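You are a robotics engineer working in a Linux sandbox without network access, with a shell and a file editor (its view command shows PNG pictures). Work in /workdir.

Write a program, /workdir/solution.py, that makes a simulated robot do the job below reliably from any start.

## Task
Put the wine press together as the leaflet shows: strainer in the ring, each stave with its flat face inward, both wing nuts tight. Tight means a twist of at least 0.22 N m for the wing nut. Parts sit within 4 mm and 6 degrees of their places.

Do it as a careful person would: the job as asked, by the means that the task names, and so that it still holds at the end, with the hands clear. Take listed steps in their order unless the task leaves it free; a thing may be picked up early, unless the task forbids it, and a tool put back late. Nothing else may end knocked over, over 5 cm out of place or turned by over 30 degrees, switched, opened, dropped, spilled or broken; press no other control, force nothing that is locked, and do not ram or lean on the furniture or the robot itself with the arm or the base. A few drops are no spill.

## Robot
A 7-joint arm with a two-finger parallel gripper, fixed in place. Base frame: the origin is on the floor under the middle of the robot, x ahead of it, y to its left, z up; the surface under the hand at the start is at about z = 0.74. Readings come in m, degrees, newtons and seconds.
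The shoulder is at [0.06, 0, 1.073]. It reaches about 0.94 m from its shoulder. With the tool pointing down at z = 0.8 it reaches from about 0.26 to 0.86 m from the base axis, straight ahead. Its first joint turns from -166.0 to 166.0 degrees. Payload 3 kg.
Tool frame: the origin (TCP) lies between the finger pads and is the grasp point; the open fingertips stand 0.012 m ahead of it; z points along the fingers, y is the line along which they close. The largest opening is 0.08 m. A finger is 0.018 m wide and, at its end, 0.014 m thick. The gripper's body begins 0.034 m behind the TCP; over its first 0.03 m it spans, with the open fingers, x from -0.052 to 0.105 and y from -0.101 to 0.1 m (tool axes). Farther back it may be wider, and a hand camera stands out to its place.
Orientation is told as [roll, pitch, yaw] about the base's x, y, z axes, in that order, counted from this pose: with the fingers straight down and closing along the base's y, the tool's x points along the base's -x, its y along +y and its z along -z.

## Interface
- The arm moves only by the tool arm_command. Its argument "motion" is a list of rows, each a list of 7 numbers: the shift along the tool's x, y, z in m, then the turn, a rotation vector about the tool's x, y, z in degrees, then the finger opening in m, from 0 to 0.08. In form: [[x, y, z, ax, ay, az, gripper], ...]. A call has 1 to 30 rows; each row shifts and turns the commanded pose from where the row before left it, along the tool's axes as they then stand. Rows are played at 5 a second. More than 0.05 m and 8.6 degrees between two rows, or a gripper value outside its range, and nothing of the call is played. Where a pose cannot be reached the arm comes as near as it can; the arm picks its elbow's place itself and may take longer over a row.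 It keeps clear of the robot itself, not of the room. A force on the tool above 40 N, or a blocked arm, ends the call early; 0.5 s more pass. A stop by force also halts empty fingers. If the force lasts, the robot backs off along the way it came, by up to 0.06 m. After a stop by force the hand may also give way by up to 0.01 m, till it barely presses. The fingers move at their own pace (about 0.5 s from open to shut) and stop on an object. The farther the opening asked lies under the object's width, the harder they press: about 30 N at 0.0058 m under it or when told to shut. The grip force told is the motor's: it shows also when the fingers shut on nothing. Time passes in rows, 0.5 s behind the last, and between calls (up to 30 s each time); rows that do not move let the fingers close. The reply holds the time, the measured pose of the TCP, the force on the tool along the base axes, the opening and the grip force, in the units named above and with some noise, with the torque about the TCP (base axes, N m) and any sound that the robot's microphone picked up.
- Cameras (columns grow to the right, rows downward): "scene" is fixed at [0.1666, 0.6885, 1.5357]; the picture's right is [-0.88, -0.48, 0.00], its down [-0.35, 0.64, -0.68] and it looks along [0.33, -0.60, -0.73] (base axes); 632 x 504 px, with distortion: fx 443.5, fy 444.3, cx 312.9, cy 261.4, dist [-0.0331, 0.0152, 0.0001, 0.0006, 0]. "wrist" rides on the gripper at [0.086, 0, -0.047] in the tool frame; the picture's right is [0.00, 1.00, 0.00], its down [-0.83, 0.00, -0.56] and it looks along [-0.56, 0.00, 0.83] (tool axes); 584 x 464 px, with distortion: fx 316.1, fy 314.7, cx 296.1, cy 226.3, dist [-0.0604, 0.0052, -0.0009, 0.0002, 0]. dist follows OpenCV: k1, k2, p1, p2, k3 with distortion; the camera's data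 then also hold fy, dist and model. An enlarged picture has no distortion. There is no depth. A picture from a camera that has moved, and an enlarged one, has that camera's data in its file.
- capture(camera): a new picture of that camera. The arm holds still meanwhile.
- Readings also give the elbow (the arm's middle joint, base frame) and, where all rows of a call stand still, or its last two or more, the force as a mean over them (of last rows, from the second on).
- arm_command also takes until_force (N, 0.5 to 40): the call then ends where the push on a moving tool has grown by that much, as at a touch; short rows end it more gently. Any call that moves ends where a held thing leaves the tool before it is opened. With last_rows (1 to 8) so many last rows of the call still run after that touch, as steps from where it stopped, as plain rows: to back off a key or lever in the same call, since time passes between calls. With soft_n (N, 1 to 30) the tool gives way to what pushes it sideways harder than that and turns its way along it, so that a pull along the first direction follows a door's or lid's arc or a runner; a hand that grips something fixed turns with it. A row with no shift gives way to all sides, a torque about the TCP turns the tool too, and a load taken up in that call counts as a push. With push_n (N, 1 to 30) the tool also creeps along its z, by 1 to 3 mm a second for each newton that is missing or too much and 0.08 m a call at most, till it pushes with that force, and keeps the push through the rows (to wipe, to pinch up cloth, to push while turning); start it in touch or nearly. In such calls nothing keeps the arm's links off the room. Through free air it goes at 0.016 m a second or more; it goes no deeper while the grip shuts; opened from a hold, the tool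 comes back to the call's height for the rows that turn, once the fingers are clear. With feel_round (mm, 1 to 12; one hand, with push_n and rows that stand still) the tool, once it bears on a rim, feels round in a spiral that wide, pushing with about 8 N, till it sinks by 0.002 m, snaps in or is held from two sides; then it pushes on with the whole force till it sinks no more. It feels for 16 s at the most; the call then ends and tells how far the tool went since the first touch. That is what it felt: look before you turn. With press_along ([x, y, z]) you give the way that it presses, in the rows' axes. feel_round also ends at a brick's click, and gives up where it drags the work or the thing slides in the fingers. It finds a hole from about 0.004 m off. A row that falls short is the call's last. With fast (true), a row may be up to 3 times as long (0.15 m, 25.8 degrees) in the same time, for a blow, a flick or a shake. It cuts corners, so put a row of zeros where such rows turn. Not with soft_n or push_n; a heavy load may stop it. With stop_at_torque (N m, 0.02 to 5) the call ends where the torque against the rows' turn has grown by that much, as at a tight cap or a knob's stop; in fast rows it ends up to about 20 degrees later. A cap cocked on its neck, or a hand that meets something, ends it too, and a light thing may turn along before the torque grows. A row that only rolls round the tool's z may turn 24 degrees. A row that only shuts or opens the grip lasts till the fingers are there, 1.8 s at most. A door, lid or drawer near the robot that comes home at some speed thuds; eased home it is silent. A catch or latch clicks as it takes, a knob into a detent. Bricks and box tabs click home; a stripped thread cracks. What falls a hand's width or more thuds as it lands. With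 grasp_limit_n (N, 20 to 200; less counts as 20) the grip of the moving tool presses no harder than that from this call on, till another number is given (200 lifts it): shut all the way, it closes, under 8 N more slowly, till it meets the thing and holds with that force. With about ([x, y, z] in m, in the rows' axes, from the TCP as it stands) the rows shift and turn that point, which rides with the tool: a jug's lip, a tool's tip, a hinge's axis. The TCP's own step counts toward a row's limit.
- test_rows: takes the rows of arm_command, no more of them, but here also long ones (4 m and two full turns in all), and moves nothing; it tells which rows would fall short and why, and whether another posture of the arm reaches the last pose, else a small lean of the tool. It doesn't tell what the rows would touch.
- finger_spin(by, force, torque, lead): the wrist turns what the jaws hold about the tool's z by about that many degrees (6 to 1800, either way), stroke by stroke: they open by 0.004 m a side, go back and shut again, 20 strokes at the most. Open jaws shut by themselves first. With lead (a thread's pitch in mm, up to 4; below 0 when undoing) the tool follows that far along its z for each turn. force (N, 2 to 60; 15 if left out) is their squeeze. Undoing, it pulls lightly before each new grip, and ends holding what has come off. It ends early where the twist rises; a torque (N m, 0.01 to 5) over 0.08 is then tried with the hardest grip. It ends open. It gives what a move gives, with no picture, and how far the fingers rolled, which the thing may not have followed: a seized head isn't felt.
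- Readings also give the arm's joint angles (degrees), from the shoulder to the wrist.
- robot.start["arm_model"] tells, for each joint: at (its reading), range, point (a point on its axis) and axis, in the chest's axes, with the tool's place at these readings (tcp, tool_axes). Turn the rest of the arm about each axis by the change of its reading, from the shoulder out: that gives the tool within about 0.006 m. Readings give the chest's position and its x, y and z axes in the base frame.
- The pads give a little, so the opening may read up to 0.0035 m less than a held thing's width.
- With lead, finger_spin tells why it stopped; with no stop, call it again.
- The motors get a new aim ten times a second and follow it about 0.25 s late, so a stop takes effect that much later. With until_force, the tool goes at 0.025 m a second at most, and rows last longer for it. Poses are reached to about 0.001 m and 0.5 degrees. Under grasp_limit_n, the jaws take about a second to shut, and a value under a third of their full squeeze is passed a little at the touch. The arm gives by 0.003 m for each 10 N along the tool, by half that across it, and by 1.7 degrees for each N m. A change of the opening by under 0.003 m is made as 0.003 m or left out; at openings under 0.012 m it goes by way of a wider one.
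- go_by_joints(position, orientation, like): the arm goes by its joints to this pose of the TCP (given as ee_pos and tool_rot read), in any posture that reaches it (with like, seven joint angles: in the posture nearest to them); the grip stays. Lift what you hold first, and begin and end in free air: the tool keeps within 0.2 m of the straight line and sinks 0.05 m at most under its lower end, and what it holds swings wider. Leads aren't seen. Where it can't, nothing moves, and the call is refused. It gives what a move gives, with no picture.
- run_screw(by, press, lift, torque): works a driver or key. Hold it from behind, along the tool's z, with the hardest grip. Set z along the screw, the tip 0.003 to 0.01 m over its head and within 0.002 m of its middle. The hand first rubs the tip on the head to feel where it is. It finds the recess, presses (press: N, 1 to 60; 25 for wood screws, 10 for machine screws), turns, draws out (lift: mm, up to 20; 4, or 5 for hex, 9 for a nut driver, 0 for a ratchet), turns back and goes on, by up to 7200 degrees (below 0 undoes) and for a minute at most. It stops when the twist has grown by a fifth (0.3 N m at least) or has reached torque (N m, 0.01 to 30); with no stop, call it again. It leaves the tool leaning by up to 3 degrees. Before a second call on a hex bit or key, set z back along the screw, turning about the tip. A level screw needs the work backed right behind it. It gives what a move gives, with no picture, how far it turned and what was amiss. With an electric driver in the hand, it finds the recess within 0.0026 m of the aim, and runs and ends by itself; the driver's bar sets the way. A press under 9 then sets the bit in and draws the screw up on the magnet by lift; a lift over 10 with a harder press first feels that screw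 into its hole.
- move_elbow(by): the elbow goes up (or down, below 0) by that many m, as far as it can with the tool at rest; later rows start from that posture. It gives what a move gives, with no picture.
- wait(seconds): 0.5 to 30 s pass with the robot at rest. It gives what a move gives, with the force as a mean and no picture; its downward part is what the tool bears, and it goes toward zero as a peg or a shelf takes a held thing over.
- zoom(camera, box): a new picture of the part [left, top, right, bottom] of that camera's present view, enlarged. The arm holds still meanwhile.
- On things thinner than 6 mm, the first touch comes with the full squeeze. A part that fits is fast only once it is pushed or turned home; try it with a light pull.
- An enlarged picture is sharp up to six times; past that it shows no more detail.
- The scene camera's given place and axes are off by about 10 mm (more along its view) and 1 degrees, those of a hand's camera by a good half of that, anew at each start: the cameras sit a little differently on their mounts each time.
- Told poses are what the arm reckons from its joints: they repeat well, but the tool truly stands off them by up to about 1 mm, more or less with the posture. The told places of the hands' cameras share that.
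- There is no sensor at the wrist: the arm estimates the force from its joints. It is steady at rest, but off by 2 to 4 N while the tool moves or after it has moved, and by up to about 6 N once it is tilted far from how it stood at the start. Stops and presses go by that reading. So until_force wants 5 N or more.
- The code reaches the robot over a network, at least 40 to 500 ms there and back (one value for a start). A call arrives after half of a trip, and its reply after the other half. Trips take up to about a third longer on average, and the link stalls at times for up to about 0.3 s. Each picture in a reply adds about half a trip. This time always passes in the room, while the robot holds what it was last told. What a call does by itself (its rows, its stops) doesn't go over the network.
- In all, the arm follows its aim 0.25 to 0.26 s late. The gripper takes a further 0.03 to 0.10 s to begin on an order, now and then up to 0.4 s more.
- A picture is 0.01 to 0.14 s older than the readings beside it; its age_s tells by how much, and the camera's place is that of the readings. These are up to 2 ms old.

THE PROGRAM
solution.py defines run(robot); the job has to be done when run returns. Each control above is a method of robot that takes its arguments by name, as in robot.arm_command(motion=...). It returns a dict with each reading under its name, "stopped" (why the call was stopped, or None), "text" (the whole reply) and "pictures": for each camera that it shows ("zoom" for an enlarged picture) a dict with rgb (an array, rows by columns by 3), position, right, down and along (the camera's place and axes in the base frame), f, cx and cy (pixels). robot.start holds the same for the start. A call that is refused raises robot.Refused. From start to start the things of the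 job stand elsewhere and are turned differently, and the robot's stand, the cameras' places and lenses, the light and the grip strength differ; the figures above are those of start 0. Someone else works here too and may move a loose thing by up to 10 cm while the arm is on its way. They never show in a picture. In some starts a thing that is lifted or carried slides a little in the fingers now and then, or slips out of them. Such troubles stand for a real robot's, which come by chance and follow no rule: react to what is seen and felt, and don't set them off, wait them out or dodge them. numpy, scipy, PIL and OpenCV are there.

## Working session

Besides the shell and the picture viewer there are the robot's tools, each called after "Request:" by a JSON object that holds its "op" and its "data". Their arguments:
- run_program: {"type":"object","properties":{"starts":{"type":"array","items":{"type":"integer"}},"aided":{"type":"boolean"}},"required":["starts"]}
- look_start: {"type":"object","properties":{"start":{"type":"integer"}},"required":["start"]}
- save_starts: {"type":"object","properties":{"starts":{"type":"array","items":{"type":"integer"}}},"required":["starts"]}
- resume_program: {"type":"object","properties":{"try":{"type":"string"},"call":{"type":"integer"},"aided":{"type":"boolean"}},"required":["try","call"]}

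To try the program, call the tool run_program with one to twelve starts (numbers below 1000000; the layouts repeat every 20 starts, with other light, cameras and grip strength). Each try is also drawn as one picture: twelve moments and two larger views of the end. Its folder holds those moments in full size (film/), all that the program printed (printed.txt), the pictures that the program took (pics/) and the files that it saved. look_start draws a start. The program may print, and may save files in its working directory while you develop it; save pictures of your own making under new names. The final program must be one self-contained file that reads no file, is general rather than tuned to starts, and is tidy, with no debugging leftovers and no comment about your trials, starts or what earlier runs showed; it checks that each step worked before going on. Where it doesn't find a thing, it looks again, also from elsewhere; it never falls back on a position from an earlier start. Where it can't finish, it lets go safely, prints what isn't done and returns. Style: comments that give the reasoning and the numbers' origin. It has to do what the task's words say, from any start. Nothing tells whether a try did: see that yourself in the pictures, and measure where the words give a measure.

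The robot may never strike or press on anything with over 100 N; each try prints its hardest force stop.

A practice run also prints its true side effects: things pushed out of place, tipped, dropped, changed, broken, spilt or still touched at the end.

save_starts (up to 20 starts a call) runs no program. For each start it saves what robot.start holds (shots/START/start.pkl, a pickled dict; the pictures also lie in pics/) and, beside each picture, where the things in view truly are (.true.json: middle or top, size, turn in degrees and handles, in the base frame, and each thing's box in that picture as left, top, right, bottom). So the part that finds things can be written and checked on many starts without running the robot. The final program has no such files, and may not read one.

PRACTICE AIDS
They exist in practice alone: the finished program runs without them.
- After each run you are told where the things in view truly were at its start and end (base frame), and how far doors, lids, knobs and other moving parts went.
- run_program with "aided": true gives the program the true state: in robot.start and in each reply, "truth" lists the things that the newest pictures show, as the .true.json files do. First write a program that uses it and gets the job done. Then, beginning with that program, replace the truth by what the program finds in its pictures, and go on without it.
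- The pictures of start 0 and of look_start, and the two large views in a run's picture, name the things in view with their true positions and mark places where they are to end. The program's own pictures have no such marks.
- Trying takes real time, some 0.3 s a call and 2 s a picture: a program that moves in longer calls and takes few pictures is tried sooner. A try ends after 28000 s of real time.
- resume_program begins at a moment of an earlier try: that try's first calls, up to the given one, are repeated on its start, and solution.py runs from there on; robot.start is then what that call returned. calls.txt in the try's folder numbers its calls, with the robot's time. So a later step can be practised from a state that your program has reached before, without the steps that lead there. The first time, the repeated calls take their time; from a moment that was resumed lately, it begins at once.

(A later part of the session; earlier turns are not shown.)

```bash
cd /workdir && cat src/f_strays.py src/g_nuts.py src/h_job.py
```

```text
# --------------------------------------------------------------------- fallen staves

BAR_TURN = 5   # degrees between the directions in which bars are sought


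def bar_scores(picture, points, known):
    """For each direction in the picture, how much it looks like the middle of a stave at each point:
    a long straight edge 5 to 13 mm off on either side.  A stave has the rack's colour, so that only
    its edges tell it, and those of the known body do not count."""
    plain = np.ones(picture.size[::-1], np.float32)
    if known:
        edges = Edges(picture, known)
        for pixel, along in zip(edges.pixels, edges.along):
            cv2.line(plain, *np.rint([pixel - 4 * along, pixel + 4 * along]).astype(int), 0, 3)
    pixels = picture.project(points)
    scale, half = 0.001 / picture.pixel_size(points.mean(0)), 260   # the cells are millimetres
    square = np.stack(np.meshgrid(*[np.arange(-half, half + 1)] * 2), -1)
    scores = []
    for angle in range(0, 180, BAR_TURN):
        axes = turn(z=angle)[:2, :2]
        grid = (picture.size / 2 + scale * square @ axes.T).astype(np.float32)
        colours = cv2.blur(picture.sample(grid), (7, 1))
        edge = contrast(np.roll(colours, 1, 0) - np.roll(colours, -1, 0))
        edge = edge / (edge + 3 * FAINTEST_EDGE) * cv2.remap(plain, grid, None, cv2.INTER_LINEAR)
        lines = cv2.blur(cv2.dilate(edge, np.ones((3, 1))), (95, 1))
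        sides = cv2.dilate(np.maximum(lines - cv2.blur(lines, (1, 21)), 0), np.ones((9, 1)))
        bars = np.sqrt(np.roll(sides, 9, 0) * np.roll(sides, -9, 0))
        column, row = np.rint((pixels - picture.size / 2) @ axes / scale + half).clip(0, 2 * half).astype(int).T
        scores.append(bars[row, column])
    return np.array(scores).T


def bar_poses(pictures, points, floor, known, count=20):
    """Poses, about their middles, of the staves that several pictures agree on best, among the
    points and no lower than the floor."""
    scores = [bar_scores(picture, points, known) for picture in pictures]
    best = np.argsort(-sum(score.max(1) for score in scores))[:6000]
    points = points[best]
    ways = np.array([turn(z=yaw) @ turn(y=lean) for lean in range(90, -1, -6)
                     for yaw in np.arange(0, 360, 5 / np.sin(np.radians(max(lean, 1))))])
    total = 0
    for picture, score in zip(pictures, scores):
        slopes = np.stack([picture.project(points + 0.001 * d) - picture.project(points) for d in np.eye(3)], -1)
        du, dv = (slopes @ ways[:, :3, 2].T).transpose(1, 0, 2)
        index = np.rint(np.degrees(np.arctan2(dv, du)) / BAR_TURN).astype(int) % score.shape[1]
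        total = total + np.take_along_axis(score[best], index, 1)
    total[points[:, 2:] - STAVE_LENGTH / 2 * ways[:, 2, 2] < floor - 0.004] = 0
    poses = []
    for _ in range(count):
        i, k = np.unravel_index(total.argmax(), total.shape)
        poses.append(shift(*points[i]) @ ways[k])
        axis = ways[k, :3, 2]
        near = (norm(np.cross(points - points[i], axis)) < 0.012) & (norm(points - points[i]) < 0.04)
        total[np.ix_(near, np.abs(ways[:, :3, 2] @ axis) > 0.94)] = 0
    return poses


def stave_flip(x=0, z=0):
    """A stave's pose turned about the middle of its board."""
    return shift(z=STAVE_LENGTH / 2) @ turn(x=x) @ turn(z=z) @ shift(z=-STAVE_LENGTH / 2)


class Retriever(Handler):
    """A stave that slips may come to lie anyhow, on the rack or against it, so it is sought in space."""

    def stave_fit(self, stave, poses, spread, pictures):
        """The best (agreement, pose) of a stave near any of some poses; spread is in its own axes."""
        others, trials = bodies(other for other in self.known(stave) if not other.lost), [(0.0, poses[0])]
        for pose in poses:
            share, pose = self.fitted(stave, pose, spread, *pictures, frame=pose @ shift(*stave.middle))
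            points = apply(pose, stave.points)
            shown = sum(np.mean(picture.inside(picture.project(points))) > 0.6 for picture in pictures)
            # Its ends may be in a hole, of which the models know nothing.
            if (shown > 1 and points[:, 2].min() > self.table - 0.004
                    and distance(points[abs(stave.points[:, 2] - STAVE_LENGTH / 2) < 0.03], others).min() > -0.004):
                trials.append((share, pose))
        return max(trials, key=lambda trial: trial[0])

    def scan(self, stave, centre):
        """Likely poses of a stave within 0.14 m of a point of the table, from four pictures."""
        span = np.arange(-0.14, 0.141, 0.004)
        known = bodies(other for other in self.known(stave) if not other.lost)
        floor = centre + np.stack(np.meshgrid(span, span, [0.0]), -1).reshape(-1, 3)
        pictures = []
        for yaw, pitch in ((0, 34), (-75, 5), (45, 0), (165, 5)):
            self.look_at(centre, bearing(centre - SHOULDER) + yaw, pitch)
            pictures.append(self.arm.picture(centre + 1.3 * (floor - centre)))
        # It can be high up only where it has the press to lean on.
        points = np.vstack([floor + UP * z for z in np.arange(0.006, 0.125, 0.004)])
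        points = points[(points[:, 2] < self.table + 0.075) | (norm((points - self.pan.centre())[:, :2]) < 0.1)]
        bars = bar_poses(pictures, points[distance(points, known) > 0.002], self.table, known)
        tries = [[bar @ turn(z=roll) @ shift(*-stave.middle) for roll in range(0, 180, 45)] for bar in bars]
        holes = [self.rack.pose @ hole for hole in RACK_HOLES] + [self.ring.pose @ slot for slot in SLOTS]
        tries += [[hole] for hole in holes if norm((at(hole) - centre)[:2]) < 0.15]
        found = [self.stave_fit(stave, poses, [0.003, 0.003, 0.008, 3, 3, 12], pictures) for poses in tries]
        return [pose for share, pose in sorted(found, key=lambda trial: -trial[0])[:2] if share > 0.52]

    def identify(self, part, pose, spread=ROUGH):
        """A stave is seen from three sides, which tells its faces and its ends apart."""
        if part.shapes is not STAVE:
            return super().identify(part, pose, spread)
        part.pose, pictures = pose, []
        across = bearing(pose[:3, 2]) + 90 if 30 < lean_of(pose) < 150 else yaw_of(pose)
        for yaw, pitch in ((across, -5), (across + 90, 20), (across + 180, -5)):
            self.look_at(part.centre(), yaw, pitch)
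            pictures.append(self.picture_of(part, 0.014))
        for spread in ([0.002, 0.002, 0.003, 3, 3, 6], [0.001, 0.001, 0.001, 1, 1, 2]):
            share, pose = self.stave_fit(part, [pose, pose @ stave_flip(z=180)], spread, pictures)
        if share < 0.6:   # models laid on the rack or on plank joints reach 0.55
            return False
        this, other = (np.mean([self.cross_cuts(part, way, picture) for picture in pictures])
                       for way in (pose, pose @ stave_flip(x=180)))
        # What is already known of its ends holds unless the pictures clearly say otherwise.
        part.pose, part.lost = pose @ stave_flip(x=180 * (other > this + 0.1 * (not part.lost))), False
        return True

    def cross_cuts(self, stave, pose, picture):
        """How well a picture bears out both the ends and the steps of a stave.  The foot is 1.4 mm
        longer than the head, so that upside down only one of the two kinds can fit."""
        _, pose = self.fitted(stave, pose, [0.0004, 0.0004, 0.001, 0.3, 0.3, 0.5], picture,
                              frame=pose @ shift(*stave.middle))
        edges = Edges(picture, place(STAVE, pose), bodies(self.known(stave)))
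        heights = apply(inv(pose), edges.points)[:, 2]
        kinds = [np.isclose(heights[:, None], cuts, atol=1e-5).any(1) for cuts in ([0, STAVE_LENGTH], [TENON, HOOP_STEP])]
        return min(edges.borne_out()[kind].mean() if kind.any() else 0.0 for kind in kinds)

    def find(self, part, spread=ROUGH):
        if part.shapes is not STAVE:
            return super().find(part, spread)
        if part.carrier:
            super().find(part.carrier)
        fell = part.pose
        if not part.lost and self.identify(part, fell):
            return
        part.carrier, part.lost, scanned = None, True, []
        for centre in (at(fell), at(self.rack.pose), at(self.pan.pose)):
            centre = np.r_[centre[:2], self.table]
            if all(norm(centre - other) > 0.04 for other in scanned):
                if any(self.identify(part, pose) for pose in self.scan(part, centre)):
                    return
                scanned.append(centre)
        part.pose = fell
        super().find(part)


# ------------------------------------------------------------------------ wing nuts

THREAD_PITCH = 0.00125   # an 8 mm thread
TIGHT = 0.36             # N m; 0.22 is asked, and the arm's estimate may be off by 0.1
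WEDGE_FORCE = 20         # N, the softest grip there is; behind the wings it makes 0.5 to 0.6 N m


def crank_pose(hub, angle, yaw, side, wrist):
    """The pose in which one finger of the open hand bears on the wing that points along angle.

    hub is the point of the stud's axis at the fingertip's height.  The hand keeps its yaw, and the
    wrist stays where it is, a level offset from the axis, so that only the finger circles."""
    half = np.array([0.00875, 0.00675, 0])   # of the fingertip's section
    along, ahead = heading(angle - yaw), heading(angle - yaw - 90)
    # The fingertip's leading corner pushes 17 mm from the axis.  It changes over to the next
    # corner a little before the wing is parallel to the side between them.
    corner = half * np.tanh(3 * heading(angle - yaw - 100))
    middle = (0.017 - corner @ along) * along - (WING_HALF + half @ np.abs(ahead)) * ahead
    tip = hub + apply(turn(z=yaw), middle)
    back = hub + wrist + UP * (WRIST + FINGERTIP) - tip
    lean = np.degrees(np.cross(UP, back / norm(back)))
    return shift(*tip) @ turn(*lean) @ hand_down([0, 0, 0], yaw) @ shift(0, -side * (0.04 + half[1]), -FINGERTIP)


class NutFitter(Retriever):
    """The crossbar's handle leaves the hand a third of a turn at most.  So a nut is started on its
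    stud in the fingers, run down with one fingertip, and tightened in the fingers again."""

    def sight(self, part):
        if part in self.studs:   # alone it has too few edges to be told from its own thread
            return super().sight(self.crossbar) and self.measure(part, [0.001, 0.001, 0, 0, 0, 0])
        seen = super().sight(part)
        if part in self.nuts and lean_of(part.pose) > 45:
            # However it has rocked, the fingers take it level, or the lower one would meet the table.
            part.pose = part.pose @ turn(z=np.degrees(np.arctan(-part.pose[2, 0] / part.pose[2, 1])))
        return seen

    def start_nut(self, nut, stud):
        seat = Seat(stud, turns(shift(z=-0.003), 15), 0.003, twist=50)
        nut.attempts += 1
        self.install(nut, seat, lambda height: height < 0.0025 and self.thread_takes(seat.twist))
        self.let_go(0.012)
        nut.carrier = stud

    def thread_takes(self, twist):
        """Turn the held nut with a light push; True if it then withstands a light pull."""
        pushed, axis = shift(z=-0.0008) @ self.arm.aim, at(self.arm.pose @ self.grasp)
        turned = [swung(pushed, axis, -angle) for angle in np.linspace(0, twist, 11)[1:]]
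        if not self.arm.play(turned):
            raise Trouble("the wing nut would not turn")
        self.arm.rest()
        height = self.arm.pose[2, 3]
        self.arm.play(line(self.arm.aim, shift(z=0.005) @ self.arm.aim, 0.001), until_force=5)
        self.arm.rest()
        if self.arm.pose[2, 3] - height > 0.0025:
            self.arm.go(raised(self.arm.aim, height + 0.008))
            self.arm.go(raised(pushed, height + 0.008))
            return False
        self.arm.go(raised(self.arm.aim, height))
        return True

    def see_nut(self, nut, stud, yaw):
        """Measure a nut on its stud, with the wings near yaw; returns the gap under it."""
        self.arm.opening = 0.08
        self.look_at(at(stud.pose), None, 15)
        if not self.sight(self.crossbar):
            self.find(self.pan)
        nut.pose = level([*at(stud.pose)[:2], nut.pose[2, 3]], yaw)
        picture = self.picture_of(nut, 0.015)
        share, pose = max((self.fitted(nut, nut.pose @ turn(z=more), [0.001, 0.001, 0.0015, 0, 0, 12], picture)
                           for more in (0, -30, 30, 60, -60, 90)), key=lambda trial: trial[0])
        if share < SURE:
            nut.carrier, nut.lost = None, True
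            raise Trouble("the wing nut is not on its stud")
        nut.pose = pose
        return pose[2, 3] - self.crossbar.pose[2, 3] - BAR_TOP

    def crank(self, nut, angle):
        """Push a wing round by an angle; False if it met resistance before that."""
        def pose(turned, setting):
            hub = at(nut.pose) + UP * (0.0155 - THREAD_PITCH * max(turned, 0) / 360)
            return crank_pose(hub, yaw_of(nut.pose) - turned, *setting)

        outward = bearing(nut.centre() - self.pan.centre())
        # The last turn is the lowest, where the handle is most in the way.
        options = [(100 * norm(wrist), 0.08, [[pose(angle - back, setting) for back in range(360, 0, -45)]], setting)
                   for yaw in range(0, 360, 15) for side in (1, -1)
                   for wrist in [apply(turn(z=outward), [out, across, 0]) for out in (0.03, 0.06, 0, -0.04, -0.08)
                                 for across in (0, 0.06, -0.06, 0.12, -0.12)]
                   for setting in [(outward + yaw, side, wrist)]]
        _, self.arm.opening, _, setting = self.choose(options, nut, nut.carrier, self.pan)
        first = pose(-35, setting)   # well behind the wing
        self.travel(shift(z=0.02) @ first)
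        if self.arm.feel(first):
            raise Trouble("the finger did not get in behind the wing")
        turned = np.arange(-20, angle + 20, 20)
        poses = [pose(t, setting) for t in turned]
        done = self.arm.play(poses, until_force=9)
        self.arm.go(raised(self.arm.aim, self.arm.aim[2, 3] + 0.02))
        reached = turned[np.argmin([norm((at(p) - at(self.arm.pose))[:2]) for p in poses])]
        return done, yaw_of(nut.pose) - reached

    def tighten(self, nut):
        """Shut the fingers aslant behind the wings, which drives them on by up to 20 degrees; returns
        the torque that took.  The arm is at rest meanwhile, when its reading is at its best."""
        options = []
        for half, lean, way in itertools.product((0, 180), range(0, 48, 8), range(0, 360, 30)):
            # From 32 degrees behind, the fingers' edges meet the wings just inside their tips.  A
            # leaning finger is broader.
            hand = turn(*lean * heading(way)) @ hand_down([0, 0, 0], yaw_of(nut.pose) + half - 90 + 32 + 0.4 * lean)
            tool = shift(*at(nut.pose) + 0.016 * UP) @ hand @ shift(z=-0.004)
            options.append((0.2 * lean, 0.054, [[tool @ shift(z=-0.07), tool]]))
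        _, opening, ((approach, tool),) = self.choose(options, nut)
        self.arm.opening = opening
        self.travel(approach)
        if self.descend(tool):
            self.arm.play(line(self.arm.aim, approach, 0.01))
            raise Trouble("the fingers did not get round the wing nut")
        torques = []
        for width, limit in ((opening, 200), (0.0, WEDGE_FORCE), (opening, 200)):
            self.arm.grip(width, limit)
            self.arm.rest()
            torques.append(self.arm.reply["ft_torque"][2])
        self.arm.go(approach, pace=0.015)
        return torques[1] - (torques[0] + torques[2]) / 2

    def fit_nut(self, stud):
        nut = next((nut for nut in self.nuts if nut.carrier is stud), None)
        if nut is None:
            nut = self.held or min((nut for nut in self.nuts if nut.carrier is None), key=lambda nut: nut.attempts)
            if self.held is None:
                self.find(nut)
            self.start_nut(nut, stud)
        yaw, loose = yaw_of(nut.pose), True
        for _ in range(16):
            gap = self.see_nut(nut, stud, yaw)
            if loose or gap > 0.0015:
                loose, yaw = self.crank(nut, 360 * np.clip(gap / THREAD_PITCH + 1, 2, 4))
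            else:
                torque = self.tighten(nut)
                if torque > TIGHT:
                    return
                loose, yaw = torque < 0.08, yaw_of(nut.pose) - 15
        raise Trouble("the wing nut does not get tight")


# -------------------------------------------------------------------------- the job

# The task allows 4 mm and 6 degrees; a margin is kept for the error of measuring.
GAP_ALLOWED, ANGLE_ALLOWED = 0.003, 4.5


class Job(NutFitter):

    def __init__(self, arm):
        super().__init__(arm)
        ring, pan = self.ring, self.pan
        self.seats = {
            ring: Seat(pan, turns(shift(z=PAN_FLOOR), 30), PAN_RIM - PAN_FLOOR, (0.0, 0.005)),
            self.strainer: Seat(ring, turns(STANDING, 30), RING_HEIGHT),
            self.hoop: Seat(ring, turns(shift(z=SLOT_FLOOR + HOOP_STEP), 30), STAVE_LENGTH - HOOP_STEP, (0.009,)),
            self.crossbar: Seat(pan, turns(shift(z=POST_SHOULDER - BAR_BOTTOM), 180), STUD_TOP - POST_SHOULDER,
                                vantage=(0.05, 0.04, -0.04))}
        self.slots = [Seat(ring, [slot], RING_HEIGHT - SLOT_FLOOR, (0.0, 0.004, 0.008, 0.0115)) for slot in SLOTS]

    def get_bearings(self):
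        if not self.spots:
            self.survey()
        self.calibrate()
        self.find(self.pan)
        for stud, x in zip(self.studs, (POST_X, -POST_X)):
            stud.pose, stud.carrier = self.pan.pose @ shift(x, 0, STUD_TOP), self.pan
        self.find(self.crossbar)
        self.count_staves()

    def inspect(self, part, seat):
        """Measure a part that was let go in its seat; returns its shift and angle from there."""
        seated = min(map(seat.placed, seat.poses), key=lambda pose: norm(as_step(inv(pose) @ part.pose)[3:]))
        self.arm.go(raised(self.arm.aim, self.arm.aim[2, 3] + 0.02))
        self.arm.rest()
        picture = self.picture_of(part, 0.012)
        share, pose = max((self.fitted(part, pose, [0.001, 0.001, 0.002, 1.5, 1.5, 1.5], picture)
                           for pose in (seated, shift(z=0.006) @ seated)), key=lambda trial: trial[0])
        if share < SURE:
            part.lost = True
            raise Trouble(f"the {part.name} is not to be seen in its place")
        part.pose = pose
        return seat.miss(part)

    def mount(self, part, seat):
        part.attempts += 1
        self.install(part, seat)
        self.let_go()
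        for _ in range(5):
            gap, angle = self.inspect(part, seat)
            if norm(gap) < GAP_ALLOWED and angle < ANGLE_ALLOWED:
                part.carrier = seat.carrier
                return
            if not 0.001 < gap[2] < seat.entry:
                break
            # It hangs on its way down, and is pressed where it stands highest.
            points = part.cloud()
            top = apply(part.pose, [0, 0, STAVE_LENGTH]) if part.shapes is STAVE else points[points[:, 2].argmax()]
            self.press(top, gap[2] + 0.004, 10)
        raise Trouble(f"the {part.name} does not sit in its place")

    def mount_stave(self, seat):
        """A fallen stave is easier to get once the rack is empty, unless it is in the way at the press.
        Of those in the rack the far ones go first, while the near ones need not be reached over."""
        def rank(stave):
            at_press = norm((stave.centre() - self.pan.centre())[:2]) < 0.12
            return 0 if stave.carrier else -1 if at_press else 1, stave.attempts, -norm(stave.centre() - SHOULDER)

        self.mount(self.held or min((stave for stave in self.staves if stave.carrier is not self.ring), key=rank), seat)

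    def steps(self):
        def mounting(part):
            return part.name, functools.partial(self.mount, part, self.seats[part])

        return [("finding the parts", self.get_bearings), mounting(self.ring), mounting(self.strainer),
                *[(f"stave {i + 1}", functools.partial(self.mount_stave, slot)) for i, slot in enumerate(self.slots)],
                mounting(self.hoop), mounting(self.crossbar),
                *[(f"wing nut {i + 1}", functools.partial(self.fit_nut, stud)) for i, stud in enumerate(self.studs)]]

    def persist(self, name, action, tries=6):
        """Do a step, and again from what is then seen if it goes wrong; False if it never works."""
        for self.setbacks in range(tries):
            try:
                if self.setbacks:
                    self.recover()
                if self.held and self.setbacks in (2, 4):   # a fresh grip may do better
                    self.set_down(self.held)
                action()
                return True
            except (Trouble, self.arm.robot.Refused) as trouble:
                print(f"{name}: {trouble}")
        return False

    def withdraw(self):
        """Set down what is still held, and take the hand up and back, clear of everything."""
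        self.recover()
        if self.held:
            self.set_down(self.held)
        self.travel(drawn_in(raised(self.arm.aim, self.ceiling() + 0.15), 0.4))

    def release(self):
        """The last resort: lower the held part until something bears it, and open the fingers."""
        self.descend(shift(z=self.table - 0.002 - self.outline(self.arm.aim)[:, 2].min()) @ self.arm.aim)
        self.let_go()


def run(robot):
    job = Job(Arm(robot))
    undone = list(itertools.dropwhile(lambda step: job.persist(*step), job.steps()))
    if not job.persist("clearing the hand", job.withdraw, 2) and job.held:
        job.persist("letting go", job.release, 2)
    print("Not done: " + ", ".join(name for name, _ in undone) if undone else "The wine press is assembled.")
```

```bash
cd /workdir && for f in dev/ed.py dev/lib.py dev/dbg.py dev/sim.py dev/e5.py dev/e9.py; do echo "#### $f"; cat $f; done; ls dev runs
```

```text
#### dev/ed.py
import os
os.chdir('/workdir')
def sub(f,a,b):
    s=open(f).read(); assert s.count(a)>=1,(f,a); open(f,'w').write(s.replace(a,b,1))
def span(f,a,b,new):
    s=open(f).read(); i=s.index(a); j=s.index(b,i) if b else len(s); open(f,'w').write(s[:i]+new+s[j:])
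A,B,C,D,E_,S,F,G=['src/'+n for n in ('a_geometry.py','b_vision.py','c_arm.py','d_bench.py','e_handler.py','f_strays.py','g_nuts.py','h_job.py')]
#### dev/lib.py
import glob,pickle,json,sys,os
sys.path.insert(0,'/workdir')
from mont import mont
for f in sorted(glob.glob('/workdir/src/[a-y]_*.py')): exec(compile(open(f).read(),f,'exec'))
np.set_printoptions(precision=4,suppress=True,linewidth=200)
def rgb(pic): return np.clip(np.exp(pic.log)-16,0,255).astype(np.uint8)[:,:,::-1].copy()
def draw(pic,body,others=(),im=None,col=None):
    im=rgb(pic) if im is None else im; e=Edges(pic,body,others)
    if len(e.points)==0: return im
    limit=max(1.0,0.00035/pic.pixel_size(e.points[0]));o,f=e.nearest(2.5*limit)
    for u,ok in zip(e.pixels,f&(abs(o)<limit)): cv2.circle(im,tuple((u*16).astype(int)),18,col or ((0,255,0) if ok else (255,0,255)),-1,cv2.LINE_AA,4)
    return im
def loadpic(path,corr=None):
    d=json.load(open(path[:-4]+'.json'));d['rgb']=cv2.imread(path)[:,:,::-1]; return Picture(d,corr)
SH={'pan':PAN,'ring':RING,'strainer':STRAINER,'rack':RACK,'hoop':HOOP,'crossbar':CROSSBAR,'wing nut':NUT,'stave':STAVE,'stud':STUD}
class Run:
    def __init__(s,name):
        s.dir=glob.glob(f'/workdir/runs/{name}*')[0]; s.fits=pickle.load(open(s.dir+'/fits.pkl','rb'))
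        s.files=[f for f in sorted(glob.glob(s.dir+'/pics/*.png'),key=lambda f:int(f.split('/')[-1].split('_')[0])) if '/000_' not in f and 'scene' not in f]
    def get(s,n,name=None):
        f=[f for f in s.fits if f[0]==n and name in(None,f[1])][-1]
        pic=loadpic(s.files[n-1],f[4]); pic.screen=place(hand_shapes(f[6])[:4],f[5]); pic.tool=f[5]
        return pic,f[2],[i for nm,T in f[8] for i in place(SH[nm],T)]
#### dev/dbg.py


# ---- development only
import pickle, time, traceback
np.set_printoptions(precision=4,suppress=True,linewidth=200)
SHOTS=[]; LOG=open('log.txt','w'); CUR={}
def log(*t):
    a=CUR.get('arm'); print(f"{a.reply['time']:6.1f}" if a else '',*t,file=LOG,flush=True)
def rgb(pic): return np.clip(np.exp(pic.log)-16,0,255).astype(np.uint8)[:,:,::-1].copy()
def draw(pic,body,others=(),im=None,col=None):
    im=rgb(pic) if im is None else im
    if not body: return im
    e=Edges(pic,body,others)
    if len(e.points)==0: return im
    limit=max(1.0,0.00035/pic.pixel_size(e.points[0]));o,f=e.nearest(2.5*limit)
    for u,ok in zip(e.pixels,f&(abs(o)<limit)): cv2.circle(im,tuple((u*16).astype(int)),18,col or ((0,255,0) if ok else (255,0,255)),-1,cv2.LINE_AA,4)
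    return im
def snap(name,pic,body=(),others=()):
    n=f'{len(SHOTS):03d}_{name.replace(" ","")}'; cv2.imwrite(n+'.jpg',draw(pic,body,others),[1,85]);SHOTS.append(name); return n
def state(a):
    l=a.reply; return f"p {at(a.pose)} pol {polar(a.pose)[3:].round(0)} F {l['contact_force']} T {l['ft_torque']} w {l['gripper_width']} {(l['stopped'] or '')[:50]}"
def say(a,*t): log(*t,'|',state(a))
def P(T): return f'[{at(T).round(4)} yaw {yaw_of(T):.1f} lean {lean_of(T):.1f}]'
def D(A,B):
    d=as_step(inv(A)@B); return f'{((at(B)-at(A))*1e3).round(1)}{d[3:].round(1)}'
def wrapm(cls,name,after):
    f=getattr(cls,name)
    def g(self,*a,**k):
        t=time.time()
        try: r=f(self,*a,**k)
        except Trouble as e: log('!!',name,e); raise
        after(self,r,time.time()-t,*a,**k); return r
    setattr(cls,name,g)
_init=Arm.__init__
def _i(self,robot): _init(self,robot); CUR['arm']=self
Arm.__init__=_i
_pic=Arm.picture
def _p(self,points=None):
    p=_pic(self,points); CUR['n']=CUR.get('n',0)+1; p.n=CUR['n']; return p
Arm.picture=_p
FITS=[]
def _fit(self,r,dt,part,pose,spread,picture,*more,frame=None):
    others=bodies(self.known(*self.family(part)))+(moved(bodies(self.family(part)[1:]),r[1]@inv(part.pose)) if part.pose is not None else [])
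    if len(more)==3 and r[0]<.5: return
    n=snap(part.name,picture,place(part.shapes,r[1]),others) if not more or r[0]>.55 else ''
    FITS.append((picture.n,part.name,r[1],r[0],self.arm.correction,self.arm.pose,self.arm.width,part is self.held,[(o.name,o.pose) for o in self.known(part)]))
    log('  fit',n,'pic',picture.n,'HELD' if part is self.held else '',round(r[0],2),D(pose,r[1]),P(r[1]))
wrapm(Bench,'fitted',_fit)
wrapm(Bench,'choose',lambda s,r,dt,*a,**k: log('  choose',f'{dt:.1f}s cost {r[0]:.0f} open {r[1]:.3f}',[polar(l[-1])[[1,3,4,5]].round(2).tolist() for l in r[2]]))
wrapm(Arm,'feel',lambda s,r,dt,pose,*a,**k: say(s,'  feel',r,'left',((at(pose)-at(s.pose))*1e3).round(1)))
wrapm(Arm,'grip',lambda s,r,dt,o,*a: say(s,'  grip',o,s.reply['finger_force']))
wrapm(Arm,'untwist',lambda s,r,dt,g: say(s,'  UNTWIST',D(g,s.pose),s.reply['joint angles']))
for _n in ('scan','identify','cross_cuts','set_down','crank','tighten','see_nut','thread_takes','recover','find','take','bring','set_in','let_go','calibrate','survey','count_staves','press','inspect','review'):
    for _c in (Bench,Handler,Retriever,NutFitter,Job):
        if _n in _c.__dict__: wrapm(_c,_n,lambda s,r,dt,*a,_n=_n,**k: log(_n,getattr(a[0],'name','') if a else '',f'{dt:.0f}s',r if _n in('identify','cross_cuts','inspect','review','crank','tighten','see_nut','thread_takes') else ''))
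def dump(): pickle.dump(FITS,open('fits.pkl','wb'))
_play=Arm.play
def _pl(self,poses,**k):
    r=_play(self,poses,**k)
    if not r and not (k.get('until_force')==6): say(self,'  STOP',len(poses),k)
    if 'heard' in self.reply['text'] or 'sound' in self.reply['text']: log('  SOUND',[l for l in self.reply['text'].split('\n') if 'heard' in l or 'sound' in l])
    return r
Arm.play=_pl
#### dev/sim.py
from lib import *
import time
class FA(Arm):
    def __init__(s,pose,width):
        s.pose=s.aim=pose; s.width=width; s.opening=.03; s.asked=0
        s.mount=np.eye(4); s.mount[:3,:3]=np.array([[0,1,0],[-.83,0,-.56],[-.56,0,.83]]).T; s.mount[:3,3]=.086,0,-.047
    def reaches(s,p): s.asked+=1; return True
def state(run,n,name):
    """Job as it stood at a fit; returns job, part"""
    R=Run(run); f=[f for f in R.fits if f[0]==n and f[1]==name][-1]
    j=Job(FA(f[5],f[6])); pool=j.loose+j.staves+j.studs
    def give(nm,T):
        p=next(p for p in pool if p.name==nm and p.pose is None); p.pose=T; return p
    part=give(name,f[2])
    for nm,T in f[8]: give(nm,T)
    j.table=j.pan.pose[2,3]
    ps=[loadpic(x,np.zeros(6)) for x in R.files[:4]]
    from t4 import screen
    [screen(p) for p in ps]; views=[(p,p.eye*[1,1,0]+[0,0,.74]) for p in ps[:3]]
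    j.tint=np.median(np.vstack([(lambda c,s,_:chroma(c[s]))(*flat_view(p,s,.15,.01)) for p,s in views]),0)
    j.map_table(views,bearing(ps[1].eye-SHOULDER)); j.look_at=lambda *a:None; j.arm.picture=lambda:ps[3]; j.map_stands(ps[:3]); del j.look_at,j.arm.picture
    return j,part
class Done(Exception): pass
def plan(j,f,*a):
    ch=j.choose
    def c(o,*b):
        o=list(o); t=time.time()
        try: r=ch(o,*b)
        except Stuck: print('  stuck',len(o),round(time.time()-t,1)); raise Done
        print('  options',len(o),round(time.time()-t,1),'s cost',round(r[0]),'open',r[1],[polar(l[-1])[[1,3,4,5]].round(2).tolist() for l in r[2]]); j.last=r; raise Done
    j.choose=c
    try: f(*a)
    except Done: pass
    del j.choose
#### dev/e5.py

_steps=Job.steps
def _s(self):
    def logged(name,action):
        def go(): log('=====',name,self.setbacks); action()
        return name,go
    return [logged(*s) for s in _steps(self) if not any(s[0].startswith(k) for k in SKIP)]
Job.steps=_s
_run=run
SKIP=()
def run(robot):
    t=time.time()
    try: _run(robot)
    except Exception: print(traceback.format_exc()[-900:])
    dump(); print('real',round(time.time()-t))
#### dev/e9.py

DROPS={3:(0.0,1),7:(0.18,2),13:(0.06,0)}
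_bring=Handler.bring
def _b(self,seat):
    a=self.arm
    if self.held.name=='stave' and seat.carrier:
        CUR['k']=CUR.get('k',0)+1
        if CUR['k'] in DROPS:
            h,extra=DROPS[CUR['k']]
            top=raised(a.aim,a.aim[2,3]+h+.004); way=line(a.aim,top)
            more=arc(top,raised(level(at(self.pan.pose))@shift(z=top[2,3]-.74)@turn(y=180)@turn(z=90),top[2,3])) if h>.1 else [top@shift(.006*k,.004*k) for k in (1,1,1,1,1)]
            n=len(way)+extra; way=(way+more)[:n+3]; rows=a.rows(way)
            for r in rows[n-1:]: r[6]=0.03
            a.note(a.robot.arm_command(motion=rows)); a.aim=a.pose; a.opening=.03; a.go(raised(a.aim,a.aim[2,3]+.02)); a.grip(0.0)
            raise Trouble('injected drop')
    return _bring(self,seat)
Handler.bring=_b
def _idt(self,r,dt,part,*a,**k):
    if part.name=='stave' and r:
        t=self.arm.robot.capture(camera='wrist').get('truth',[]); CUR['n']+=1
        t=[(round(norm(np.array(q['centre'])-part.centre())*1e3,1),q['tilt'],q['yaw']) for q in t if 'oak' in q['name']]
        log('  TRUTH',min(t,default=None),'believed',P(part.pose))
wrapm(Retriever,'identify',_idt)
dev:
base0.py
c1.py
c2.py
dbg.py
e1.py
e2.py
e2a.py
e3.py
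e4.py
e5.py
e6.py
e7.py
e8.py
e9.py
ed.py
exp.py
h1.py
layouts.py
lib.py
m1.py
m2.py
m3.py
m4.py
meas.py
p1.py
p2.py
sim.py
t1.py
t10.py
t11.py
t12.py
t2.py
t3.py
t4.py
t5.py
t6.py
t7.py
t8.py
t9.py

runs:
002_start11
003_start11
004_start11
005_start11
006_start11
007_start11
008_start11
009_start11
010_start11
010_start15
011_start11
012_start11
013_start11
014_start11
015_start11
016_start11
016_start15
016_start19
017_start0
018_start0
018_start11
018_start2
019_start11
019_start2
020_start11
020_start16
021_start11
022_start12
022_start4
023_start11
023_start6
024_start1
024_start13
024_start14
024_start15
024_start17
024_start18
024_start3
024_start5
024_start8
024_start9
025_start15
025_start6
```

View /workdir/start0/pics/000_scene.png

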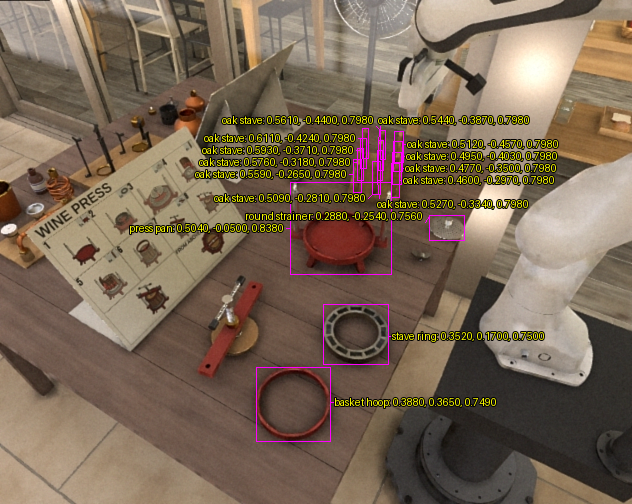

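```bash
cd /workdir && nproc && free -g | head -2 && grep -v "  fit " runs/025_start6/log.txt | cut -c1-200 | sed -n 20,170p
```

```text
2
               total        used        free      shared  buff/cache   available
Mem:               3           0           3           0           0           3
  79.8 identify pan 3s True
  79.8 find pan 3s 
  79.8 find pan 3s 
  79.8   choose 0.3s cost 0 open 0.080 [[0.68, 179.99, -0.01, -34.0]]
  84.3 identify crossbar 3s True
  84.3 identify crossbar 3s True
  84.3 find crossbar 3s 
  84.3 find crossbar 3s 
  84.3   choose 0.3s cost 0 open 0.080 [[0.68, 179.98, -0.01, -34.0]]
  89.6 identify rack 3s True
  89.6 identify rack 3s True
  89.6 find rack 3s 
  89.6 find rack 3s 
  89.6   choose 0.3s cost 0 open 0.080 [[0.73, 94.85, -9.96, -0.85]]
  96.1 count_staves  8s 
  96.1 ===== ring 0
  96.1   choose 1.3s cost 2 open 0.035 [[0.59, 87.18, 0.0, -0.0], [0.52, -5.82, -0.0, -0.0]]
 103.4 review  1s True
 113.1   feel False left [-0.2 -0.6 -0.6] | p [0.2582 0.5592 0.7627] pol [87. -0.  0.] F [0.7, -0.3, 0.2] T [0.09, 0.02, 0.05] w 0.0343 
 115.3   grip 0.0 30.8 | p [0.2581 0.559  0.7623] pol [87. -0. -0.] F [-1.1, -0.3, 0.1] T [0.04, -0.3, -0.09] w 0.0211 
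 116.8 take ring 13s 
 116.8   choose 0.6s cost 2 open 0.027 [[0.57, 51.81, -0.14, -0.02]]
 122.4 review  1s True
 122.4 bring  7s 
 128.6   feel False left [-0.3 -0.8 -0.4] | p [0.5177 0.3456 0.8267] pol [52. -0.  0.] F [1.1, 0.3, -1.5] T [0.0, -0.01, -0.02] w 0.0211 
 132.8   feel False left [ 0.1 -0.5 -0.4] | p [0.5175 0.345  0.8121] pol [52. -0.  0.] F [1.1, 0.6, -2.2] T [-0.18, -0.12, 0.01] w 0.0211 
 133.9 set_in  19s 
 136.5   grip 0.028 0.2 | p [0.5174 0.3451 0.8122] pol [52. -0.  0.] F [1.9, 0.1, -0.2] T [-0.11, 0.07, -0.05] w 0.0281 
 138.0 let_go  3s 
 140.2 inspect ring 2s (array([0.0003, 0.0005, 0.0009]), np.float64(0.20062606968978214))
 140.2 ===== strainer 0
 140.2   choose 0.7s cost 0 open 0.035 [[0.8, 51.89, 9.44, -7.41], [0.53, 152.95, 5.52, 10.53]]
 146.3 review  1s True
 156.8   grip 0.0 30.7 | p [0.8488 0.1135 0.7658] pol [52.  9. -7.] F [0.6, 0.1, -0.4] T [-0.05, 0.11, 0.06] w 0.018 
 158.3 take strainer 12s 
 158.3   choose 0.5s cost 0 open 0.024 [[0.53, 33.05, 6.39, -9.88]]
 164.3 review  1s True
 164.3 bring  8s 
 170.1   feel False left [-0.5  0.1 -0.5] | p [0.461  0.3469 0.8391] pol [ 33.   6. -10.] F [0.9, -0.1, -1.4] T [0.04, 0.02, 0.07] w 0.018 
 176.7   feel False left [ 0.1 -0.2 -1.9] | p [0.4606 0.347  0.8113] pol [33.  6. -9.] F [0.4, 0.5, 2.6] T [0.15, 0.0, 0.06] w 0.018 
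 177.8 set_in  22s 
 180.6   grip 0.025 0.0 | p [0.4605 0.3471 0.8091] pol [ 33.   6. -10.] F [0.6, 0.5, 0.4] T [0.04, 0.16, -0.06] w 0.025 
 182.1 let_go  3s 
 184.3 inspect strainer 2s (array([-0.    ,  0.0009, -0.0006]), np.float64(0.41606579126665166))
 184.3 ===== stave 1 0
 184.3   choose 0.5s cost 0 open 0.018 [[0.78, 99.21, 0.0, 0.0], [0.54, 189.07, 0.08, -0.15]]
 190.9 review  1s True
 199.9   feel False left [-0.1 -0.3  0.2] | p [0.8122 0.2261 0.8495] pol [99. -1. -0.] F [0.4, 0.1, -0.1] T [-0.14, 0.01, -0.09] w 0.018 
 202.1   grip 0.0 30.7 | p [0.8122 0.2262 0.8496] pol [99. -1. -0.] F [0.3, 0.1, 0.0] T [-0.14, 0.0, -0.09] w 0.0094 
 203.4   STOP 4 {} | p [0.8123 0.2256 0.8732] pol [99. -1. -0.] F [0.8, 0.9, -1.4] T [-0.22, -0.08, 0.04] w 0.0 stopped in row 4: the held thing left the tool; th
 203.4 !! take the arm did not get to its aim (stopped in row 4: the held thing left the tool; the commanded pose is now the measured one)
 206.0 recover  3s 
 206.0 ===== stave 1 1
 206.0   choose 0.4s cost 0 open 0.018 [[0.78, 95.13, 0.0, 0.0], [0.54, 189.07, 0.08, -0.15]]
 209.3 review  1s True
 218.3   feel False left [-0.1  0.4  0.1] | p [0.7876 0.2761 0.8494] pol [95.  0.  0.] F [1.7, 1.0, -0.5] T [-0.16, 0.17, 0.07] w 0.018 
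 220.5   grip 0.0 30.8 | p [0.7876 0.276  0.8498] pol [95.  0.  0.] F [1.0, 0.1, 1.3] T [-0.06, 0.08, -0.07] w 0.0094 
 221.8 take stave 13s 
 221.8   choose 0.4s cost 0 open 0.015 [[0.54, 189.06, -0.24, -0.13]]
 228.1 review  1s True
 228.1 bring  10s 
 234.0   feel False left [-0.2 -0.1 -0.1] | p [0.4997 0.3051 0.9172] pol [189.  -0.   0.] F [1.8, 1.0, -0.8] T [-0.13, 0.17, 0.05] w 0.0094 
 239.1   feel False left [-0.1 -0.4 -1.9] | p [0.4997 0.3051 0.8934] pol [189.  -0.  -0.] F [0.5, -0.6, 2.5] T [-0.03, 0.1, 0.04] w 0.0094 
 240.2 set_in  25s 
 242.8   grip 0.016 0.0 | p [0.4997 0.305  0.8917] pol [189.  -0.   0.] F [1.7, 0.9, 0.7] T [-0.1, 0.14, 0.03] w 0.0163 
 244.3 let_go  3s 
 246.5 inspect stave 2s (array([ 0.0005,  0.0005, -0.0002]), np.float64(0.6038141883864676))
 246.5 ===== stave 2 0
 246.5   choose 0.7s cost 0 open 0.018 [[0.78, -93.13, -0.0, 0.0], [0.56, 37.79, 0.08, -0.15]]
 258.0 review  1s True
 267.0   feel False left [ 0.1 -0.4  0.5] | p [0.7378 0.3773 0.8489] pol [-93.  -0.   0.] F [0.4, 0.2, -0.5] T [-0.11, -0.11, -0.21] w 0.0163 
 269.2   grip 0.0 30.8 | p [0.7378 0.3774 0.8492] pol [-93.  -0.   0.] F [0.4, 0.2, -0.4] T [-0.11, -0.11, -0.22] w 0.0094 
 270.7   STOP 4 {} | p [0.738  0.377  0.8737] pol [-93.  -0.   0.] F [0.2, -0.4, -0.9] T [-0.19, -0.07, -0.17] w 0.0 stopped in row 4: the held thing left the tool; th
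 270.7 !! take the arm did not get to its aim (stopped in row 4: the held thing left the tool; the commanded pose is now the measured one)
 273.3 recover  3s 
 273.3 ===== stave 2 1
 273.3   choose 0.6s cost 0 open 0.018 [[0.77, -89.0, -0.0, -0.0], [0.56, 37.79, 0.08, -0.15]]
 276.8 review  1s True
 285.9   feel False left [ 0.9  0.4 -0.1] | p [0.7613 0.3264 0.8496] pol [-89.  -1.   0.] F [0.5, 1.2, 0.5] T [-0.23, 0.01, 0.02] w 0.018 
 288.1   grip 0.0 31.1 | p [0.7613 0.3265 0.8499] pol [-89.  -1.   0.] F [0.4, 1.1, 0.8] T [-0.22, 0.01, 0.02] w 0.0094 
 289.4   STOP 3 {} | p [0.7619 0.3273 0.8737] pol [-89.  -1.   0.] F [0.5, 0.5, -0.8] T [-0.03, -0.05, -0.2] w 0.0 stopped in row 3: the held thing left the tool; th
 289.4 !! take the arm did not get to its aim (stopped in row 3: the held thing left the tool; the commanded pose is now the measured one)
 292.0 recover  3s 
 292.0 ===== stave 2 2
 292.0   choose 0.7s cost 0 open 0.018 [[0.73, -80.14, -0.0, -0.0], [0.56, 37.79, 0.08, -0.15]]
 295.6 review  1s True
 304.4   feel False left [0.2 0.1 0.2] | p [0.7638 0.2026 0.8493] pol [-80.  -1.  -0.] F [1.2, 0.9, 0.9] T [-0.24, 0.07, 0.07] w 0.018 
 306.6   grip 0.0 31.1 | p [0.7641 0.2021 0.8497] pol [-80.  -1.  -0.] F [1.0, 0.5, 2.2] T [-0.08, -0.07, -0.09] w 0.0094 
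 308.1 take stave 14s 
 308.1   choose 0.4s cost 0 open 0.015 [[0.56, 38.13, 0.26, -0.19]]
 315.3 review  1s True
 315.3 bring  12s 
 323.6   feel False left [-0.7  0.3 -0.7] | p [0.5156 0.3295 0.9176] pol [39.  1. -1.] F [0.4, 1.7, -1.1] T [-0.26, 0.15, 0.07] w 0.0094 
 329.2   feel True left [ -0.4  -0.  -15.7] | p [0.5151 0.329  0.9087] pol [39.  0. -1.] F [0.8, 0.4, 0.2] T [-0.1, -0.02, -0.08] w 0.0094 stopped in row 3: the force on the tool changed by
 333.5   feel False left [ 0.8 -0.1 -0.4] | p [0.5142 0.3293 0.9184] pol [38.  0. -1.] F [2.1, 0.1, -1.2] T [-0.05, 0.28, -0.06] w 0.0094 
 339.4   feel True left [  0.4  -0.2 -16.1] | p [0.5144 0.3297 0.9087] pol [38. -1. -0.] F [1.2, 0.4, 0.0] T [0.0, 0.01, 0.02] w 0.0094 stopped in row 3: the force on the tool changed by
 344.0   feel False left [-0.2 -0.5  0.8] | p [0.5152 0.3303 0.9163] pol [39.  0. -2.] F [-0.3, -0.8, -1.4] T [0.0, -0.19, -0.07] w 0.0094 
 349.4   feel True left [ -0.3  -0.4 -16.6] | p [0.5164 0.3303 0.9087] pol [39.  0. -1.] F [-0.9, 1.1, -0.4] T [-0.32, -0.11, 0.04] w 0.0094 stopped in row 2: the force on the tool changed by
 353.7   feel False left [ 0.1  0.4 -0.2] | p [0.5146 0.3292 0.9172] pol [39.  1. -2.] F [1.2, -0.1, -1.0] T [0.0, 0.06, -0.1] w 0.0094 
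 359.3   feel True left [ -0.3   0.2 -16.3] | p [0.514  0.3298 0.9085] pol [38.  0. -1.] F [0.2, 1.1, 0.1] T [-0.24, 0.15, 0.16] w 0.0094 stopped in row 3: the force on the tool changed by
 363.7   feel False left [ 0.3 -0.2  0.5] | p [0.5146 0.33   0.9165] pol [39. -1. -1.] F [0.4, 0.7, -0.2] T [-0.25, -0.05, -0.06] w 0.0094 
 368.8   feel False left [ 0.3  0.1 -1.3] | p [0.515  0.3307 0.8932] pol [38.  0. -2.] F [0.6, 0.1, 1.8] T [-0.14, 0.1, -0.07] w 0.0094 
 369.9 set_in  77s 
 372.6   grip 0.016 0.0 | p [0.5149 0.3308 0.8924] pol [38.  0. -2.] F [1.1, 1.2, 0.3] T [-0.22, -0.01, -0.05] w 0.0163 
 374.1 let_go  4s 
 376.2 inspect stave 2s (array([ 0.0001,  0.0003, -0.0001]), np.float64(0.5123027939176144))
 376.2 ===== stave 3 0
 376.2   choose 0.5s cost 0 open 0.018 [[0.73, -84.5, -0.0, -0.0], [0.58, 65.77, 0.07, -0.15]]
 383.1 review  1s True
 392.0   feel False left [ 0.1 -0.   0.4] | p [0.7399 0.2527 0.8488] pol [-84.   0.  -0.] F [0.3, 1.3, 0.0] T [-0.21, -0.02, 0.16] w 0.0163 
 394.2   grip 0.0 30.6 | p [0.7399 0.2527 0.8491] pol [-84.   0.  -0.] F [0.2, 1.3, 0.3] T [-0.21, -0.01, 0.15] w 0.0094 
 395.5 take stave 13s 
 400.5   grip 0.0 22.3 | p [0.7414 0.2598 0.8975] pol [-85.   0.  -0.] F [2.1, 0.0, -2.3] T [-0.02, 0.03, -0.12] w 0.0 
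 400.5 !! set_in injected drop
 402.9 recover  1s 
 402.9 ===== stave 3 1
 402.9   choose 0.4s cost 0 open 0.018 [[0.72, -93.36, -0.0, 0.0], [0.58, 65.77, 0.07, -0.15]]
 406.3 review  1s True
 415.2   feel False left [ 1.   0.3 -0. ] | p [0.6898 0.3539 0.8495] pol [-93.  -0.  -0.] F [-1.0, 0.9, -0.4] T [-0.29, -0.3, 0.05] w 0.018 
 417.4   grip 0.0 30.3 | p [0.6905 0.355  0.8503] pol [-93.  -1.   0.] F [2.0, 1.7, 2.7] T [-0.17, -0.08, -0.06] w 0.0094 
 419.1   STOP 3 {} | p [0.6904 0.3543 0.8737] pol [-93.  -1.   0.] F [0.3, 1.5, -2.1] T [-0.24, -0.12, 0.03] w 0.0 stopped in row 3: the held thing left the tool; th
 419.1 !! take the arm did not get to its aim (stopped in row 3: the held thing left the tool; the commanded pose is now the measured one)
 421.7 recover  2s 
 421.7 ===== stave 3 2
 421.7   choose 0.4s cost 0 open 0.018 [[0.72, -88.92, -0.0, -0.0], [0.58, 65.77, 0.07, -0.15]]
 425.1 review  1s True
 434.0   feel False left [-0.1  0.9 -0. ] | p [0.7153 0.3027 0.8493] pol [-89.  -0.  -0.] F [1.1, 0.0, -0.6] T [-0.17, 0.08, -0.06] w 0.018 
 436.2   grip 0.0 31.0 | p [0.7153 0.3028 0.8493] pol [-89.  -0.  -0.] F [1.1, 0.1, -0.5] T [-0.18, 0.08, -0.06] w 0.0094 
 437.8 take stave 12s 
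 437.8   choose 0.5s cost 0 open 0.015 [[0.58, 65.58, 0.07, -0.05]]
 441.0   STOP 28 {} | p [0.6693 0.3232 1.055 ] pol [-53.  -0.   0.] F [1.3, 0.0, -1.3] T [0.11, 0.15, -0.02] w 0.0 stopped in row 11: the held thing left the tool; t
 441.0   SOUND ['heard: thud']
 441.0 !! bring the arm did not get to its aim (stopped in row 11: the held thing left the tool; the commanded pose is now the measured one)
 441.0 !! set_in the arm did not get to its aim (stopped in row 11: the held thing left the tool; the commanded pose is now the measured one)
 443.1 recover  1s 
 443.1 ===== stave 3 3
 443.1   choose 0.4s cost 0 open 0.018 [[0.68, -79.4, -0.0, -0.0], [0.58, 65.77, 0.07, -0.15]]
 446.5 review  1s True
 455.4   feel False left [ 0.3 -0.6  0.3] | p [0.7169 0.1807 0.8491] pol [-79.  -1.   0.] F [1.3, 0.1, 0.1] T [-0.12, 0.15, -0.06] w 0.018 
 457.6   grip 0.0 31.7 | p [0.717  0.1807 0.8493] pol [-79.  -1.   0.] F [1.3, 0.1, 0.2] T [-0.11, 0.14, -0.07] w 0.0094 
 459.1 take stave 12s 
 459.1   choose 0.4s cost 0 open 0.015 [[0.58, 65.86, 0.12, -0.38]]
 466.8 review  1s True
 466.8 bring  10s 
 474.9   feel False left [ 0.3  0.7 -1.1] | p [0.516  0.3573 0.918 ] pol [66.  1. -1.] F [0.8, 0.6, -0.6] T [-0.18, 0.16, 0.07] w 0.0094 
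 480.0   feel False left [ 1.2  0.2 -1.1] | p [0.5154 0.3577 0.893 ] pol [66.  0. -1.] F [-0.1, 1.2, 0.6] T [-0.26, 0.08, -0.01] w 0.0094 
 481.1 set_in  27s 
 484.0   grip 0.016 0.1 | p [0.5153 0.3576 0.8921] pol [66.  0. -1.] F [0.0, 1.1, 0.3] T [-0.2, 0.09, 0.05] w 0.0163 
 485.5 let_go  4s 
 487.7 inspect stave 2s (array([-0.0006, -0.0005, -0.0005]), np.float64(0.4800598292086535))
 487.7 ===== stave 4 0
```

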